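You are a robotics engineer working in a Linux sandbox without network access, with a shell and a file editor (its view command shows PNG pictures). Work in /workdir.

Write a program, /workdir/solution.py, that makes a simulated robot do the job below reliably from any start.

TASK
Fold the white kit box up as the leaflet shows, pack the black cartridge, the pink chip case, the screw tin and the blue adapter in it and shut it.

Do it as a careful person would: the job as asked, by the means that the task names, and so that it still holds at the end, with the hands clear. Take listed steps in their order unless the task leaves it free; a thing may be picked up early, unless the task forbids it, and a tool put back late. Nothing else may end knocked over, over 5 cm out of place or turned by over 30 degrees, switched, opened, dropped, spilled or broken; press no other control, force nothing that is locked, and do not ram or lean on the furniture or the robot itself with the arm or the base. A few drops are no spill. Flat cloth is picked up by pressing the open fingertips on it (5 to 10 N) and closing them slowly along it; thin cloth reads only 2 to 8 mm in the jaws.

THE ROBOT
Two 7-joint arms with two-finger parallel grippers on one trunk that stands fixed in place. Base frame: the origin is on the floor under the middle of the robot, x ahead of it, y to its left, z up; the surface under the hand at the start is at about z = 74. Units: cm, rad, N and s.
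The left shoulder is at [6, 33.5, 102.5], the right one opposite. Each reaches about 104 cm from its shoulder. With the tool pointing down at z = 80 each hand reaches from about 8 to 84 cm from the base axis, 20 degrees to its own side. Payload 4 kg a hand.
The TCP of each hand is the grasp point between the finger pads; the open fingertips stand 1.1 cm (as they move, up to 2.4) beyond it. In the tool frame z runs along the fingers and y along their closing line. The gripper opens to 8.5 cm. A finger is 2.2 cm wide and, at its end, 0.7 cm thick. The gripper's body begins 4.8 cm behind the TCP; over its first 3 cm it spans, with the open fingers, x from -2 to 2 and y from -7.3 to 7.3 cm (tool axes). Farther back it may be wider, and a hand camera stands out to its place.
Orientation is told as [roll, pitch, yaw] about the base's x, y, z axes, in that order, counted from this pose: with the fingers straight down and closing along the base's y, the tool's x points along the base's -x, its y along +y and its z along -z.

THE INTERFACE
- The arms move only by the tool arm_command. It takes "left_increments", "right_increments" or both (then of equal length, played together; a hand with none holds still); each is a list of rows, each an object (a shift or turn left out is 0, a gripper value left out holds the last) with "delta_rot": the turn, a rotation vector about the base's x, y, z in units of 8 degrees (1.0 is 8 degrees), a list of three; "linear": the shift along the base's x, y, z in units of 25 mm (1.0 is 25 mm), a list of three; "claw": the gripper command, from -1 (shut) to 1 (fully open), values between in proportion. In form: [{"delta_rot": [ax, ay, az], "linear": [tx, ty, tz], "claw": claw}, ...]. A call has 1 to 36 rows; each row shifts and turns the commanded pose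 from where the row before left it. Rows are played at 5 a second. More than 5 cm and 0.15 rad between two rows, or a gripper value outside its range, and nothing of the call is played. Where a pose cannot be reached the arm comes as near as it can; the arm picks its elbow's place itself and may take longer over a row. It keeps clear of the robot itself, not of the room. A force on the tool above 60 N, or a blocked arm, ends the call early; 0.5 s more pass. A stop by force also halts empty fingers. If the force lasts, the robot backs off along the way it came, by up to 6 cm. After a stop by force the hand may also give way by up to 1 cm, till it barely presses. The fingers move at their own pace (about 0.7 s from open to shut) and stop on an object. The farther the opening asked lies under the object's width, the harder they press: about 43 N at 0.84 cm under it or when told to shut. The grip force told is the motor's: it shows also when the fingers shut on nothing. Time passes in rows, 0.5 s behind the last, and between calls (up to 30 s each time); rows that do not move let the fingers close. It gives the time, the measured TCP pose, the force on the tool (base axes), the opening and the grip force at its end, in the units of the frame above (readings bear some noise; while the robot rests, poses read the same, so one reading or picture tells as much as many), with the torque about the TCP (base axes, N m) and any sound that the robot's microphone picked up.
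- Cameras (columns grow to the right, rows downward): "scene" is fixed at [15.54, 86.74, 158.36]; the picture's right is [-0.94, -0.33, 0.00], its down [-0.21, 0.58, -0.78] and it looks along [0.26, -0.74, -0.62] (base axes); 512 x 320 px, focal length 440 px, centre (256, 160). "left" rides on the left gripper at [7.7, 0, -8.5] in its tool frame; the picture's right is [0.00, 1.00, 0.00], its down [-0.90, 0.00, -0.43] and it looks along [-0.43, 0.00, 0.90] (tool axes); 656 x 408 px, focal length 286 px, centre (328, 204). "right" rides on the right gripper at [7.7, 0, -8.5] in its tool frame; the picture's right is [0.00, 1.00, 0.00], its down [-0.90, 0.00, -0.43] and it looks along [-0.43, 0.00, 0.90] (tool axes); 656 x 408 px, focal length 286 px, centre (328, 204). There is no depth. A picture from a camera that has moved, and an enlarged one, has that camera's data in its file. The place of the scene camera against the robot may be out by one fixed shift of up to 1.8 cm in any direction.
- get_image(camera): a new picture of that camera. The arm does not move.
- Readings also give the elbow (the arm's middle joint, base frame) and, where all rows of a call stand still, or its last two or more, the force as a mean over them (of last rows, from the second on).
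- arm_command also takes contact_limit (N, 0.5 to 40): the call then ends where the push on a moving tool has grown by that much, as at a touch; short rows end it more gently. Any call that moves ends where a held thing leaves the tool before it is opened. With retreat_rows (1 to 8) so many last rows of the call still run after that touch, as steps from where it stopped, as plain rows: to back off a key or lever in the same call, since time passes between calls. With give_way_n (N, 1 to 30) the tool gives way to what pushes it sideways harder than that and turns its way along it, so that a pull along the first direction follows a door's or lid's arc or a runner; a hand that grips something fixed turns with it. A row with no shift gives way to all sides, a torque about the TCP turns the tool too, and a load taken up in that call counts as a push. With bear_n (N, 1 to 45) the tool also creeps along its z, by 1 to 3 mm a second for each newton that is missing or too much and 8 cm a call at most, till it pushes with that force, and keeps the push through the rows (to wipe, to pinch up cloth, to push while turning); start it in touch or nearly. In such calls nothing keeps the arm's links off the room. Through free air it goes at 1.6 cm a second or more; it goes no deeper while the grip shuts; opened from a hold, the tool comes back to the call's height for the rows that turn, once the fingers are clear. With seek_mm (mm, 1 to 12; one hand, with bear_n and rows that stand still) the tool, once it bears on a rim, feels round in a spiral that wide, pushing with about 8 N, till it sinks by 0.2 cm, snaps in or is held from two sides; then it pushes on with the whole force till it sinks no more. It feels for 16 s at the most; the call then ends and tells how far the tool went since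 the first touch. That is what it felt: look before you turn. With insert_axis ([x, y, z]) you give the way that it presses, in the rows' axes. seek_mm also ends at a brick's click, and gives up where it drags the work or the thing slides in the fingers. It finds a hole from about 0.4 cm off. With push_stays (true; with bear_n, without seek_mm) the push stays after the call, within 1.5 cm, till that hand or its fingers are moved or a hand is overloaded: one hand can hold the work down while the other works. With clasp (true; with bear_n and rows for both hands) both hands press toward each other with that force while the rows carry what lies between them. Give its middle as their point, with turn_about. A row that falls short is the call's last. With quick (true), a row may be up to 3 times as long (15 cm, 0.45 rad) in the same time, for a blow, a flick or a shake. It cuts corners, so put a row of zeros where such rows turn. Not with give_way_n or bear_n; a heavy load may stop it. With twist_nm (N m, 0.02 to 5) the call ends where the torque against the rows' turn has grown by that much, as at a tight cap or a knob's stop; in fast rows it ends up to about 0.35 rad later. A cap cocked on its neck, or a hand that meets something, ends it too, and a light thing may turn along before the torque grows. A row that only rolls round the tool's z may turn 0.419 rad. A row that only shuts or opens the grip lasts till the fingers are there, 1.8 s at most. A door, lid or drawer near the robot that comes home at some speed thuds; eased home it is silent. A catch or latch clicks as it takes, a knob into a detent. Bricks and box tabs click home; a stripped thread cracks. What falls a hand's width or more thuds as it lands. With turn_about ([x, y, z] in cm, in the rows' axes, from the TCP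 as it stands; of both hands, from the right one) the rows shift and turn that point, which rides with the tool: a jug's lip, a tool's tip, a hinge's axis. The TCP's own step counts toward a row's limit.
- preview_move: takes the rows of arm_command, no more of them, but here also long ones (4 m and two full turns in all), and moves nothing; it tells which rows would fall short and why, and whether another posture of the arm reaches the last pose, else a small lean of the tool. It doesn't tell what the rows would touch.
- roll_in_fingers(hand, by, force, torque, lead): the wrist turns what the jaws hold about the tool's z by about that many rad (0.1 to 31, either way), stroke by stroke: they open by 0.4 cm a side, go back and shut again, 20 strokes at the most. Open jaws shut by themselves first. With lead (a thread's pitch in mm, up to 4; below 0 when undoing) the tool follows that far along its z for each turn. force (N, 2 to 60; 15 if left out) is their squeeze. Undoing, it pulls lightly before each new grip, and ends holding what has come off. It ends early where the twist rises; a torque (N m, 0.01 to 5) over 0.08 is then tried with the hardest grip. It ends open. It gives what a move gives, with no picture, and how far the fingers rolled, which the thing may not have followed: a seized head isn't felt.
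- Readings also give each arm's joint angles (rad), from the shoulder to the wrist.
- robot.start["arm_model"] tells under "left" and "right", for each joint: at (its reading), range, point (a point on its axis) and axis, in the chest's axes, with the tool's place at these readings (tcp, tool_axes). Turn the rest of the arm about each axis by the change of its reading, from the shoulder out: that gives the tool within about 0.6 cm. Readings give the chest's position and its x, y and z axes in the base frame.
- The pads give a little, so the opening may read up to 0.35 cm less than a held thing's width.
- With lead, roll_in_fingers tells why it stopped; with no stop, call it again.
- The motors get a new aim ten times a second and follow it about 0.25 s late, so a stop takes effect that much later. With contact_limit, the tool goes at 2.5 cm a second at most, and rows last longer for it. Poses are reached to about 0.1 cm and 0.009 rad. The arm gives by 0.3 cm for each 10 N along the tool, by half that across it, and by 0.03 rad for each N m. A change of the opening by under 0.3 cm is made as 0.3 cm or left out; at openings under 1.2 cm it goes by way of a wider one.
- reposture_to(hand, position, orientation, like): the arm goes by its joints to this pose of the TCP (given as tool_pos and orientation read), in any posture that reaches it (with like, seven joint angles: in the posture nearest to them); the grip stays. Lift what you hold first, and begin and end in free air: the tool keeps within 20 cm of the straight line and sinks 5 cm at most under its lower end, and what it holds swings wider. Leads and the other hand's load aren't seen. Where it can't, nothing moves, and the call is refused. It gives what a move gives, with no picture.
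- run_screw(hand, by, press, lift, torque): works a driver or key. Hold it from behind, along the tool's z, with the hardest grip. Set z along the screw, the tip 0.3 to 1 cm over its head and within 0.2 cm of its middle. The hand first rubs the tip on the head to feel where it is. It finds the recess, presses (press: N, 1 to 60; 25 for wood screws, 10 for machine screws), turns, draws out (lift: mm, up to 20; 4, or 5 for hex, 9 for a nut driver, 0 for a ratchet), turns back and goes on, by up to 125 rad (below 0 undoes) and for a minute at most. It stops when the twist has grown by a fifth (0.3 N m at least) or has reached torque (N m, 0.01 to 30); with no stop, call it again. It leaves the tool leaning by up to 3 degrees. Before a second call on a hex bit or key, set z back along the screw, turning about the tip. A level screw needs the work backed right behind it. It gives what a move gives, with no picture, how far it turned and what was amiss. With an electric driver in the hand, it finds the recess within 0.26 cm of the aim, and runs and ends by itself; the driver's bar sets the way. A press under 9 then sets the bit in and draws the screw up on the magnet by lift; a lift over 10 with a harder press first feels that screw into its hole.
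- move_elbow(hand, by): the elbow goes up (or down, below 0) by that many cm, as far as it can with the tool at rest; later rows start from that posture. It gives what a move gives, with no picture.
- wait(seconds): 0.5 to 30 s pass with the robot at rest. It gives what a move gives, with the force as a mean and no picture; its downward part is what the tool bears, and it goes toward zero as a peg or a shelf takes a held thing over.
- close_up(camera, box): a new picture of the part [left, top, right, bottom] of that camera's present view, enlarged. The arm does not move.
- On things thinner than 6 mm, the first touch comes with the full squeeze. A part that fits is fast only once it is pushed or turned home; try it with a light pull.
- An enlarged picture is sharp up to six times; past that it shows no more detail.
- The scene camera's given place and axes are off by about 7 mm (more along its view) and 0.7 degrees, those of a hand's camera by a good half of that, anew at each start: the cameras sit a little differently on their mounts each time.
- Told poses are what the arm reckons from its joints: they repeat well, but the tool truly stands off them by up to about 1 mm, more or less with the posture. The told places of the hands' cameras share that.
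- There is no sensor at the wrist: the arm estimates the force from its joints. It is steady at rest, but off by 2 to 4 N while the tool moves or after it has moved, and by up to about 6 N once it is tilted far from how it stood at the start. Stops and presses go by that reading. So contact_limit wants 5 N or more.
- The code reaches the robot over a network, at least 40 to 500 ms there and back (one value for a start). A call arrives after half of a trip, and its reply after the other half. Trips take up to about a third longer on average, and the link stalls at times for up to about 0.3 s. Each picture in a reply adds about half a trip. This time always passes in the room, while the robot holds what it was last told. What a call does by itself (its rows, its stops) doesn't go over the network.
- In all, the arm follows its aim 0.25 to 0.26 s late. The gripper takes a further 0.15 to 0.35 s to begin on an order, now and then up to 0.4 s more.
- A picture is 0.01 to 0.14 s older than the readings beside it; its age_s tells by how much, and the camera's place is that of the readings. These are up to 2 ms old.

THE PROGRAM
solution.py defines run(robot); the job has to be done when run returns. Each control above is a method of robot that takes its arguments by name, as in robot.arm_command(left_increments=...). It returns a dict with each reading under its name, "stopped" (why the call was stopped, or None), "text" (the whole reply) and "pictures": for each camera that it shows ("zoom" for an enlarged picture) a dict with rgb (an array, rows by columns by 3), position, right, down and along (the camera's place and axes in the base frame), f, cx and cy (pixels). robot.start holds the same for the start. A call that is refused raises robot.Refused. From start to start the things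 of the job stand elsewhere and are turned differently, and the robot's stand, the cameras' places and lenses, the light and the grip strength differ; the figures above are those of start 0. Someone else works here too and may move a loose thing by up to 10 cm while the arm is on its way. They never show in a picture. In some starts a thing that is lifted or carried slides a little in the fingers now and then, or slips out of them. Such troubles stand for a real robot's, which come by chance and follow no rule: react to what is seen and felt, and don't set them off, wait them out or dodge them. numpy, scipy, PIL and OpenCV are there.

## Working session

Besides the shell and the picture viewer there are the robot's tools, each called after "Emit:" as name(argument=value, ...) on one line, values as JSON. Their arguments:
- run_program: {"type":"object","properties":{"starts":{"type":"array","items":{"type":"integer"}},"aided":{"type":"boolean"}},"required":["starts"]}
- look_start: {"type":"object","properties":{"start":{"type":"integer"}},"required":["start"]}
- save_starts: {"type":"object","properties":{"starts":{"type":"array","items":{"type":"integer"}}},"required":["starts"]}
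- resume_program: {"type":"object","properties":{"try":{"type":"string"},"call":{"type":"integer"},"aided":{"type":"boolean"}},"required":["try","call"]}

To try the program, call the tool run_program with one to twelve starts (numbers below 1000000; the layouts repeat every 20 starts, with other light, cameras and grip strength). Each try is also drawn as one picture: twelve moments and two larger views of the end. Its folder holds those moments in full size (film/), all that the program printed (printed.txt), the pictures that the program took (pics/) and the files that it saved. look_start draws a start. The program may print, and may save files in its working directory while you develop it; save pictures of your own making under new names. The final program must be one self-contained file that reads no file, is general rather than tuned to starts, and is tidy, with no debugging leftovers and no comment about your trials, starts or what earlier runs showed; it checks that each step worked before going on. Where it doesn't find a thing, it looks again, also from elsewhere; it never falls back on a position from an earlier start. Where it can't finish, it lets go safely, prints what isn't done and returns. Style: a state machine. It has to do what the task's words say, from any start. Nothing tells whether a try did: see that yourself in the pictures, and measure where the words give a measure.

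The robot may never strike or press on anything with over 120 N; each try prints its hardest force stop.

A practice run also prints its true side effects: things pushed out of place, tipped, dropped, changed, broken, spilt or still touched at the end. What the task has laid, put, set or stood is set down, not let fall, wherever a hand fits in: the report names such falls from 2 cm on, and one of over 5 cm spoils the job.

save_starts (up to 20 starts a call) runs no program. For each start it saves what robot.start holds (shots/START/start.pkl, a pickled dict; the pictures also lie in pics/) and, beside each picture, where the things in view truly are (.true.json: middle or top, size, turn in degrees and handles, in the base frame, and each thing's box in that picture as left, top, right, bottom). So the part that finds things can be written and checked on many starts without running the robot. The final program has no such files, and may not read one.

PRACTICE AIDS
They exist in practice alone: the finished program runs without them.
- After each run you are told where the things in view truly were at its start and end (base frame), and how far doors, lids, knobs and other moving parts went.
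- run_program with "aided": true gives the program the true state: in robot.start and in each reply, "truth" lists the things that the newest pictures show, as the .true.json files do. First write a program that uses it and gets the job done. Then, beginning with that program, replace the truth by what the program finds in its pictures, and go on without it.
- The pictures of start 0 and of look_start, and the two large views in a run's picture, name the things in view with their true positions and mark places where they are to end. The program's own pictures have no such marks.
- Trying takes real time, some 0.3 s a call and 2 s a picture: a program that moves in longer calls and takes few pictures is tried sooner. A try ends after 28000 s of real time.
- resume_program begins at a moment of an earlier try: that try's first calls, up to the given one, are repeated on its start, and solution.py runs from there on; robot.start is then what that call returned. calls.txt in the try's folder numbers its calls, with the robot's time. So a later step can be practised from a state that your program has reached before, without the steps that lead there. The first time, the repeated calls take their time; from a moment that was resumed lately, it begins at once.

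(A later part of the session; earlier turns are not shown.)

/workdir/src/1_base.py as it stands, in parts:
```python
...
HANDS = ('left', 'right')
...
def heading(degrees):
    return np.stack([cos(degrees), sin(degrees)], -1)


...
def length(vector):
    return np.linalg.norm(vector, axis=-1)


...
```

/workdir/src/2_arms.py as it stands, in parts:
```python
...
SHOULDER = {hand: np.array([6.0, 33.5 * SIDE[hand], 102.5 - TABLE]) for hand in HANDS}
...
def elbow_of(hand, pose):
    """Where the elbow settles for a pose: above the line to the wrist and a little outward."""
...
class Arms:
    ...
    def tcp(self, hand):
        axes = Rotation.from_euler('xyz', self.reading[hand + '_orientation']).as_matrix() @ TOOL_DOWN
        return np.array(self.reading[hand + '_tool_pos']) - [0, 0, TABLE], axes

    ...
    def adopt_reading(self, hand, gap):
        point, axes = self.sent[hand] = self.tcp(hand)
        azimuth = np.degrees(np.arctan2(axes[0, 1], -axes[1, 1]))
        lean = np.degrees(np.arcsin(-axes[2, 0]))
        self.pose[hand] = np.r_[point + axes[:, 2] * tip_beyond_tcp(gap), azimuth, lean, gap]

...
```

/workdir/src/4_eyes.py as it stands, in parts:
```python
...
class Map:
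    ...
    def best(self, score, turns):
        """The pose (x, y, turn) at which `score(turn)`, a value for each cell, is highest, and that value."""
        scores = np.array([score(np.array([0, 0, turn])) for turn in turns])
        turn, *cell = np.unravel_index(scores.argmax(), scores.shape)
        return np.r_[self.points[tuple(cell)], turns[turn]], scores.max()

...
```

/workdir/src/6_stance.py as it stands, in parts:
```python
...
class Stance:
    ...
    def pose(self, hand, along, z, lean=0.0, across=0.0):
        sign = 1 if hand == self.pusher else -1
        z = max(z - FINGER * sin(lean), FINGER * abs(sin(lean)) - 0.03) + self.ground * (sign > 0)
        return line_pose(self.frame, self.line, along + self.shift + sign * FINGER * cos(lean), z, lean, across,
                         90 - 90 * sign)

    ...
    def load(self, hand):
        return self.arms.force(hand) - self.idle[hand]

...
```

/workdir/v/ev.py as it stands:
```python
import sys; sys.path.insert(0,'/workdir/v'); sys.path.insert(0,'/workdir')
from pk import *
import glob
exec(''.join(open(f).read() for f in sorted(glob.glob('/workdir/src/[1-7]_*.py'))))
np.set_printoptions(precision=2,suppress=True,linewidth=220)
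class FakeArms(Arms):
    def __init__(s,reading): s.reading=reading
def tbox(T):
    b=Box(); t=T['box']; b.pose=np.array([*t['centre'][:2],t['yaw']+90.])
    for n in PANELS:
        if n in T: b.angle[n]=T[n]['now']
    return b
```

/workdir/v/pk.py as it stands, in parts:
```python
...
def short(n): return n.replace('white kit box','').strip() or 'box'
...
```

```bash
cd /workdir; cat > v/armdist.py <<'E'
exec(open('v/ev.py').read())
import re
def segd(a,b,c,d,n=25):
    P=np.linspace(a,b,n);Q=np.linspace(c,d,n); D=length(P[:,None]-Q[None]); i,j=np.unravel_index(D.argmin(),D.shape); return D.min(),i/(n-1),j/(n-1)
def chain(e,h,model=False):
    A=FakeArms(e); p,ax=A.tcp(h); w=p-30.95*ax[:,2]; el=np.array(e[h+'_elbow'])-[0,0,74]
    if model:
        A.pose={};A.sent={};A.adopt_reading(h,0); el=elbow_of(h,A.pose[h])
    return [SHOULDER[h],el,w,p-14*ax[:,2]]
def mind(e,model=False):
    L,R=chain(e,'left',model),chain(e,'right',model)
    return min((*segd(L[i],L[i+1],R[j],R[j+1]),i,j) for i in range(3) for j in range(3))
if __name__=='__main__':
  for d in sorted(glob.glob('runs/0[34]*/log.pkl')):
    if int(d[5:8]) not in (37,38,46): continue
    L=pickle.load(open(d,'rb')); best={}; seen=set(); err=[]
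    for e in L:
        if 'left_elbow' not in e: continue
        m=mind(e); err+=[length(chain(e,h)[1]-chain(e,h,True)[1]) for h in HANDS]
        if 'would meet' in e.get('text',''):
            if e['state'] not in seen: print(d[5:-8],'STOP',e['state'],e['call'],np.array(m),'model',np.array(mind(e,True)),[chain(e,h)[1]-chain(e,h,True)[1] for h in HANDS]); seen.add(e['state'])
        elif e['state'] not in best or m<best[e['state']][0]: best[e['state']]=(m,mind(e,True)[0])
    print(d[5:-8],' '.join(f"{str(k)[-9:]}:{v[0][0]:.1f}/{v[1]:.1f}({v[0][3]}{v[0][4]})" for k,v in best.items() if v[0][0]<15),'elbow err',np.percentile(err,[50,90,100]))
E
python3 v/armdist.py
```

```text
037_start2 ld a side:14.9/14.9(22) fold ears:13.3/13.3(22) ront wall:12.4/12.4(22) ld a wing:13.6/13.6(22)  the flap:10.8/10.7(12) elbow err [ 7.46 15.09 16.56]
038_start0 ld a side:14.9/14.9(22) fold ears:13.5/13.5(22) ront wall:12.8/12.8(22) ld a wing:13.8/13.8(22)  the flap:10.2/9.9(21) elbow err [ 6.1  15.57 19.93]
038_start6 ld a side:11.8/13.3(12) fold ears:10.2/11.4(12) ront wall:12.6/12.6(22) ld a wing:11.1/12.0(12) elbow err [ 6.89 23.14 26.34]
038_start7 ld a side:14.9/14.9(22) fold ears:13.5/13.5(22) ront wall:9.6/8.1(21) ld a wing:13.7/13.6(21)  the flap:14.7/14.8(12) elbow err [ 5.55 15.53 22.91]
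046_start1 ld a side:14.7/15.7(12) fold ears:12.4/12.9(12) ront wall:12.3/12.3(22) elbow err [10.16 18.36 19.34]
046_start12 ld a side:10.2/11.7(12) fold ears:9.2/10.5(12) ront wall:12.9/12.9(22) ld a wing:9.5/10.4(12)  the flap:14.8/14.8(22) t the lid:12.9/12.9(22) elbow err [ 6.48 13.18 17.38]
046_start14 STOP roll the front wall 95 [10.45  0.    0.92  2.    0.  ] model [10.01  0.    0.92  2.    0.  ] [array([-5.3 , -4.03,  0.36]), array([ 0.28, -0.42,  0.17])]
046_start14 STOP recover 96 [10.53  0.    0.08  2.    1.  ] model [9.63 0.   0.08 2.   1.  ] [array([-5.37, -4.12,  0.46]), array([ 0.57, -0.99, -0.04])]
046_start14 STOP slide the box 99 [10.34  0.    0.08  2.    1.  ] model [9.44 0.   0.08 2.   1.  ] [array([-5.41, -4.1 ,  0.39]), array([ 0.6 , -1.  , -0.16])]
046_start14 STOP decide 198 [8.99 0.   0.88 2.   0.  ] model [9.09 0.   0.88 2.   0.  ] [array([-2.06, -1.09,  0.59]), array([-0.09,  0.17,  0.07])]
046_start14 ld a side:14.9/14.9(22) fold ears:13.5/13.5(22) ront wall:10.0/9.6(20) recover:8.5/8.8(20) elbow err [ 4.14 15.17 26.36]
046_start3 ld a side:15.0/15.0(22) fold ears:13.3/13.3(22) ront wall:11.5/11.5(12) ld a wing:13.5/13.5(22)  the flap:10.7/11.2(12) t the lid:13.2/13.2(22) elbow err [ 7.71 17.91 25.74]
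046_start4 fold ears:13.3/13.3(22) ront wall:11.9/11.5(12) ld a wing:13.8/13.8(22)  the flap:9.8/9.9(12) t the lid:13.3/13.3(22) elbow err [ 6.51 15.56 19.7 ]
046_start5 STOP fold the flap 171 [9.02 0.   0.62 2.   1.  ] model [9.12 0.   0.62 2.   1.  ] [array([ 6.43,  5.5 , -4.22]), array([-0.15,  0.29,  0.26])]
046_start5 STOP decide 187 [8.82 0.   0.62 2.   1.  ] model [8.67 0.   0.62 2.   1.  ] [array([ 12.01,   6.16, -15.29]), array([ 0.18, -0.38,  0.05])]
046_start5 ld a side:14.8/14.8(22) fold ears:13.1/13.1(22) ront wall:12.5/12.5(22) ld a wing:14.0/14.0(22) elbow err [ 6.7  10.71 20.4 ]
046_start8 STOP fold a wing 137 [8.22 0.   0.62 2.   1.  ] model [5.54 0.   0.58 2.   1.  ] [array([ 3.94,  2.85, -1.8 ]), array([ 4.61, -8.51, -7.29])]
046_start8 STOP decide 161 [8.35 0.04 0.62 2.   1.  ] model [5.2  0.   0.58 2.   1.  ] [array([ 2.06,  1.57, -0.26]), array([  6.99,  -8.81, -11.89])]
046_start8 ld a side:14.8/14.8(22) fold ears:13.2/13.2(22) ront wall:12.2/11.9(21) elbow err [ 7.53 12.49 16.37]
046_start9 ld a side:14.8/14.8(22) fold ears:13.3/13.3(22) elbow err [13.78 22.95 26.2 ]
```

```bash
cd /workdir; grep -h "^==" runs/046_start14/log.txt | cut -c1-70 | tr '\n' ';'; echo; awk '/== slide the box/{c++} c>=1' runs/046_start14/log.txt | head -42 | cut -c1-210; grep -h "== slide" runs/03[78]*/log.txt runs/046*/log.txt | tr '\n' ';'
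```

```text
== survey None #0 t=0;== fold a side left #14 t=19;== fold a side right #31 t=54;== fold ears right #48 t=88;== fold ears left #64 t=117;== roll the front wall None #80 t=149;== recover None #95 t=184;== slide the box [51.5 -4.3 22. ] #98 t=185;== recover [51.5 -4.3 22. ] #103 t=192;== move a part aside blue adapter #105 t=192;== fold a side right #118 t=214;== slide the box [ 52.3 -19.6   6. ] #132 t=250;== roll the front wall None #142 t=268;== recover None #161 t=314;== roll the front wall None #164 t=317;== recover None #182 t=354;== roll the front wall None #185 t=356;== recover None #194 t=370;
== slide the box [51.5 -4.3 22. ] #98 t=185
#99 L[-16.5 0.1 5.08|-0 -0 0]    ! ['left hand out of reach, approached as far as the arm can: row 1 (row 1: the arm would meet the other arm; short by 2.0 cm and 0.0 rad)']
#100 L[-6.4 33.4 12.01|-1 -0 0|j7 154] R[0.0 -8.6 1.48|-1 -2 -2|w3.84 0N]  SL=77 SR=69 F=-0 B=0 box(54.0 -21.8 0.2 y21) blue(58.7 -32.8 0.8 y21)
#101 R[-0.0 -8.7 12.10|1 -1 -3|w3.84 0N|j7 -14] 
!!  the box is no longer where it was
== recover [51.5 -4.3 22. ] #103 t=192
== move a part aside blue adapter #105 t=192
#106 L[2.0 48.0 12.00|-0 -1 0|j7 154] R[0.5 -12.0 12.05|0 -1 -3|w7.63 0N|j7 -68]  T=14 I=12
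#107 R[0.4 -12.1 7.04|-0 -1 -3|w7.63 0N] 
#109 R[0.4 -12.0 3.86|-0 -2 -1|w7.63 0N] 
#110 R[0.4 -12.0 0.53|-0 -2 -1|w7.63 0N] 
#111 R[0.4 -12.0 0.82|1 -3 1|w5.39 32N] 
#113 R[14.1 -18.3 3.41|0 -1 -1|w5.39 32N]  blue(73.7 -33.8 3.4 y21)
#114 R[14.1 -18.3 0.81|1 -1 2|w5.39 32N]  blue(73.7 -33.8 0.8 y21)
#115 R[14.0 -18.3 0.36|1 -1 -3|w6.2 0N] 
#116 R[14.0 -18.3 3.56|1 -2 -3|w6.2 0N] 
#117 R[14.1 -18.3 11.98|2 -2 -2|w6.2 0N|j7 -67] 
== fold a side right #118 t=214
#119 L[4.7 19.9 11.93|1 -1 -0|j7 -69] R[-8.4 -27.6 12.01|-2 -1 -1|j7 -48] 
#120 L[0.3 1.3 11.93|0 -0 2|j7 -158] R[-0.0 -15.1 11.96|-1 -1 -4|j7 -65]    ! ['left hand out of reach, approached as far as the arm can: row 10 (row 10: joint 4 at its end (1 is at the shoulder); short by 0.7 
#123 L[-0.1 0.5 5.28|1 -1 0] R[0.0 -15.2 5.10|1 -1 -2] 
#124 L[-0.1 0.5 1.33|1 -1 0] R[0.0 -15.2 1.08|-0 -2 -1] 
#125 L[-0.0 0.4 0.68|-3 5 18] R[-0.0 -15.1 -0.01|-2 -1 3] 
#127 L[-0.0 0.4 0.68|-4 11 28] R[-0.1 -10.0 3.41|1 -10 -5]  SR=92
#128 L[0.2 0.8 0.67|-4 15 29] R[0.1 -9.5 3.06|-2 -34 16] 
#129 L[0.2 0.6 0.67|-2 10 27] R[-0.1 -12.5 8.06|-0 -1 -2]  SR=82
#130 L[-0.2 0.6 12.03|0 -1 -1|j7 -116] R[-0.1 -12.5 12.06|0 -2 -2|j7 -68] 
== slide the box [ 52.3 -19.6   6. ] #132 t=250
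#133 L[10.2 28.2 12.02|-0 -0 -0|j7 -100] R[-0.1 -8.6 12.04|2 -1 -2|w3.75 0N|j7 5] 
#136 R[-0.1 -8.6 2.72|-2 -1 -1|w3.75 0N] 
#137 R[-0.1 -8.7 2.76|-1 -1 -2|w0.28 32N]  SR=90
#138 R[-3.4 -5.8 2.76|1 -2 -1|w0.28 32N]  box(52.3 -19.5 0.2 y6)
#139 R[-3.4 -5.8 2.80|1 -1 -1|w3.81 0N]  SR=82
#140 R[-3.5 -5.8 12.20|0 -0 -2|w3.81 0N|j7 -10] 
== roll the front wall None #142 t=268
#143 L[-11.8 23.5 12.12|1 -0 -0|j7 105] R[1.0 -23.0 12.14|0 -2 -2|j7 6] 
#144 L[-18.5 0.0 11.97|-0 1 0|j7 113] R[4.7 -0.0 12.09|1 -3 -3|j7 -19] 
#147 L[-18.6 0.1 4.97|0 -0 0] R[4.6 0.0 5.64|1 -1 -3] 
#148 L[-18.6 0.1 0.97|-1 -1 1] R[4.6 -0.1 1.53|0 -2 -1] 
#149 L[-18.6 0.1 -0.00|-0 2 5] R[4.6 -0.0 0.59|-5 -5 18] 
#151 L[-17.1 0.2 0.07|-2 0 0] R[4.6 -0.0 0.56|-2 -6 28] 
#152 L[-17.0 0.0 0.18|-8 1 5] R[4.7 -0.0 0.58|-0 -5 28] 
== slide the box [37.5  4.7 21. ] #356 t=690;== slide the box [37.5  4.7 21. ] #364 t=711;== slide the box [37.5  4.7 21. ] #372 t=727;== slide the box [37.5  4.7 21. ] #380 t=744;== slide the box [37.5  4.7 21. ] #388 t=760;== slide the box [37.5  4.7 21. ] #396 t=777;== slide the box [ 38.9  -3.9 -15. ] #121 t=278;== slide the box [ 48.4 -16.6  50. ] #122 t=232;== slide the box [ 48.7 -17.6  58. ] #252 t=497;== slide the box [51.5 -4.3 22. ] #98 t=185;== slide the box [ 52.3 -19.6   6. ] #132 t=250;== slide the box [39.5  0.7 21. ] #125 t=230;== slide the box [39.8  4.5 17. ] #112 t=220;== slide the box [ 36.8 -10.9   1. ] #125 t=246;== slide the box [ 46.7  -0.5 -70. ] #126 t=295;
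```

```bash
cd /workdir; python3 - <<'E'
import pickle
L=pickle.load(open('runs/046_start14/log.pkl','rb'))
for e in L:
    if e['call'] in (96,99,100,120) and 'text' in e:
        print(e['call'],e['stopped'],e['left_tool_pos'],e['right_tool_pos'],e['clock'],[l for l in e['text'].split('\n') if not l.startswith(('clock', 'left_', 'right_', 'chest', 'left joints', 'right joints', 'stops so far', 'truth'))])
E
awk '/== slide the box/{c++} c>=1' runs/046_start14/log.txt | sed -n 43,80p | cut -c1-150;  grep -h "out of reach" runs/038*/log.txt runs/046*/log.txt | sed 's/.*! //' | sed 's/row [0-9]*//g; s/[0-9]\.[0-9]*/N/g' | sort | uniq -c | sort -rn | cut -c1-260
```

```text
96 None [38.71, -11.04, 80.97] [57.17, -5.42, 77.78] 184.9 ['left hand out of reach, approached as far as the arm can: row 1 (row 1: the arm would meet the other arm; short by 0.4 cm and 0.0 rad)']
99 None [38.66, -11.04, 81.48] [57.16, -5.42, 77.79] 186.3 ['left hand out of reach, approached as far as the arm can: row 1 (row 1: the arm would meet the other arm; short by 2.0 cm and 0.0 rad)']
100 None [38.65, 23.73, 88.41] [57.06, -14.55, 77.75] 190.3 []
120 None [53.78, -20.44, 88.33] [59.38, -35.96, 88.36] 225.3 ['left hand out of reach, approached as far as the arm can: row 10 (row 10: joint 4 at its end (1 is at the shoulder); short by 0.7 cm and 0.0 rad)']
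#153 L[-16.8 -0.1 0.42|-15 3 8] R[4.7 -0.0 0.57|6 -4 24]  T=16 I=16
#154 L[-14.7 0.1 3.74|-2 2 1] R[4.7 -0.0 0.57|5 -4 25]  F=15 T=28 I=22
#155 L[-17.9 0.2 0.03|-1 1 -0] R[4.8 -0.0 0.58|-5 -5 29]  F=0 T=14 I=12
#156 L[-15.3 0.0 0.21|-2 -1 2] R[4.8 -0.0 0.56|9 -3 23]  T=32 I=27
#157 L[-14.4 0.1 3.72|-1 1 -0] R[4.8 0.0 0.57|9 -3 23]  F=18 T=29 I=23
#158 L[-17.9 0.1 0.04|1 -1 1] R[4.8 0.0 0.57|-5 -4 29]  F=5 T=15 I=13
#159 L[-15.2 -0.1 0.32|-6 1 4] R[4.8 -0.0 0.57|11 -4 22]  F=0 T=33 I=29
#160 L[-14.1 0.1 3.75|-1 -0 0] R[4.7 -0.0 0.58|10 -4 23]  F=22 T=28 I=22
#161 L[-18.0 0.1 0.08|1 -0 0] R[4.8 -0.0 0.60|-6 -5 30]  F=8 T=15 I=13
!!  the edge of the front wall slips off the finger
== recover None #161 t=314
#162 L[-18.0 0.1 12.04|0 0 0|j7 113] R[4.5 0.0 12.19|1 -2 -2|j7 -14] 
== roll the front wall None #164 t=317
#165 L[-18.5 0.1 11.97|1 1 -0|j7 112] R[4.6 -0.1 12.11|1 -3 -3|j7 -18] 
#168 L[-18.7 -0.1 5.08|0 -1 0] R[4.5 0.0 5.63|0 -2 -3] 
#169 L[-18.6 0.0 1.03|1 0 1] R[4.5 0.0 1.56|1 -2 -2] 
#170 L[-18.6 -0.0 0.02|-1 1 4] R[4.6 0.0 0.60|-5 -3 19] 
#172 L[-17.0 -0.0 0.09|-0 -0 0] R[4.6 0.0 0.57|-0 -3 25] 
#173 L[-16.7 -0.1 0.11|-2 -0 2] R[4.6 0.0 0.57|-0 -3 24]  T=17 I=14
#174 L[-15.8 -0.2 0.35|-5 -0 3] R[4.6 0.0 0.56|7 -3 22]  F=4 T=28 I=24
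#175 L[-14.6 0.0 3.81|-2 1 0] R[4.6 0.0 0.57|5 -3 23]  F=22 T=26 I=21
#176 L[-17.8 -0.1 0.09|-1 1 1] R[4.6 0.0 0.58|-5 -3 26]  F=9 T=15 I=13
#177 L[-15.5 -0.3 0.37|-7 1 5] R[4.6 0.0 0.56|9 -2 21]  F=2 T=31 I=27
#178 L[-14.3 -0.0 3.75|-2 0 -1] R[4.6 0.0 0.56|7 -2 22]  F=23 T=27 I=21
#179 L[-17.8 -0.0 0.19|1 1 0] R[4.6 0.0 0.58|-5 -4 27]  F=10 T=15 I=13
#180 L[-15.1 -0.2 0.48|-7 -1 5] R[4.6 0.0 0.58|12 -1 20]  F=1 T=34 I=30
#181 L[-14.0 -0.1 3.85|-2 -0 -0] R[4.5 0.0 0.56|9 -1 22]  F=26 T=27 I=21
#182 L[-17.9 -0.1 0.16|0 -1 -0] R[4.6 0.0 0.59|-8 -3 26]  F=11 T=16 I=13
!!  the edge of the front wall slips off the finger
== recover None #182 t=354
#183 L[-17.9 -0.0 12.17|-1 -0 -1|j7 112] R[4.5 -0.0 12.21|2 -0 -3|j7 -13] 
== roll the front wall None #185 t=356
#186 L[-18.6 -0.1 12.20|1 0 0|j7 112] R[4.5 -0.1 12.17|1 -1 -2|j7 -18] 
#189 L[-18.8 0.1 4.88|-0 -1 0] R[4.5 0.0 5.45|-0 -1 -0] 
#190 L[-18.8 0.1 0.94|0 -0 0] R[4.6 -0.0 1.42|0 -1 -1] 
#191 L[-18.8 0.0 0.01|-1 1 6] R[4.6 0.0 0.59|-7 -2 22] 
#193 L[-17.1 0.1 0.01|0 -3 1] R[4.6 0.0 0.58|-1 -2 24] 
#194 L[-16.6 0.1 0.01|-2 0 1] R[4.6 0.0 0.58|-0 -2 24] 
     26 ['left hand out of reach, approached as far as the arm can:  (: the arm would meet the other arm; short by N cm and N rad)']
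      5 ['right hand out of reach, approached as far as the arm can:  (: joint 4 at its end (1 is at the shoulder); short by N cm and N rad)']
      1 ['right hand out of reach, approached as far as the arm can:  (: joint 4, 7 at its end (1 is at the shoulder); short by N cm and N rad)']
      1 ['left hand out of reach, approached as far as the arm can:  (: joint 4 at its end (1 is at the shoulder); short by N cm and N rad)']
```

```bash
cd /workdir; cat > v/lock.py <<'E'
exec(open('v/ev.py').read())
for d in sys.argv[1:]:
    L=pickle.load(open(f'runs/{d}/log.pkl','rb')); T={}; o=[]; done=0
    for e in L:
        T.update({short(t['name']):t for t in e.get('truth') or []})
        if e['state']=='roll the front wall' and e['what']=='arm_command' and 'inner wall' in T:
            F,t,I=(T[n]['now'] for n in ('front wall','wall top','inner wall'))
            if F+t+I>250:
                tip=np.array([7.41,.15])+4.3*heading(F)+.69*heading(F+t)+4.45*heading(F+t+I)
                o.append(f"{F:.0f},{t:.0f},{I:.0f}>{tip[0]:.2f},{tip[1]:.2f}"+'*'*e['text'].count('click'))
    print(d,' '.join(o[:9]))
E
python3 v/lock.py 037_start2 038_start{0,6,7} 046_start{1,3,4,5,8,12}
```

```text
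037_start2 88,86,77>5.44,0.30 89,72,100>6.16,0.27 90,73,107>6.77,0.20 90,75,106>6.78,0.18 89,80,99>6.64,0.13** 89,80,99>6.64,0.13 91,87,92>6.65,0.03 89,87,92>6.65,0.05 89,87,92>6.65,0.05
038_start0 89,72,100>6.16,0.27 90,73,107>6.77,0.20 90,75,106>6.78,0.18 89,80,99>6.64,0.13** 89,80,99>6.64,0.13 91,86,93>6.65,0.04 89,86,93>6.64,0.06 89,86,93>6.64,0.06
038_start6 89,75,95>5.96,0.28 90,70,109>6.63,0.24 90,75,105>6.77,0.18 89,80,98>6.64,0.12** 89,80,98>6.64,0.12 91,86,93>6.64,0.04 89,86,93>6.64,0.05 89,86,93>6.64,0.05
038_start7 88,82,83>5.61,0.29 89,76,94>5.94,0.28 90,73,107>6.77,0.20 89,80,99>6.64,0.13** 89,80,99>6.64,0.13 91,86,93>6.65,0.05 89,86,93>6.64,0.06 89,86,93>6.64,0.06
046_start1 88,86,77>5.44,0.30 89,76,93>5.92,0.28 90,70,106>6.47,0.25 90,70,109>6.63,0.25 90,70,108>6.62,0.25 90,70,108>6.62,0.24 90,70,108>6.61,0.25
046_start3 88,84,80>5.52,0.29 90,70,107>6.54,0.25 90,72,108>6.77,0.21 90,73,107>6.77,0.20 89,80,99>6.65,0.12** 89,80,99>6.65,0.12 91,85,94>6.65,0.06 89,85,94>6.64,0.07 89,85,94>6.64,0.07
046_start4 89,75,95>5.97,0.28 90,74,106>6.77,0.19 90,75,105>6.77,0.18 89,81,98>6.64,0.12** 89,81,98>6.64,0.12 91,86,93>6.65,0.04 89,86,93>6.65,0.06 89,86,93>6.65,0.06
046_start5 88,78,90>5.82,0.28 90,70,109>6.63,0.24 90,74,106>6.77,0.19 89,80,98>6.64,0.12** 89,80,98>6.64,0.12 91,86,93>6.64,0.04 89,86,93>6.64,0.05 89,86,93>6.64,0.05
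046_start8 89,76,93>5.92,0.28 90,72,108>6.77,0.22 89,81,98>6.64,0.12** 89,81,98>6.64,0.12 91,85,94>6.65,0.05 89,86,93>6.65,0.06 89,86,93>6.65,0.06
046_start12 88,83,82>5.56,0.29 89,75,95>5.98,0.28 90,74,107>6.76,0.20 89,80,98>6.65,0.12** 89,80,98>6.65,0.12 91,86,93>6.65,0.04 89,86,93>6.65,0.06 89,86,93>6.65,0.06
```

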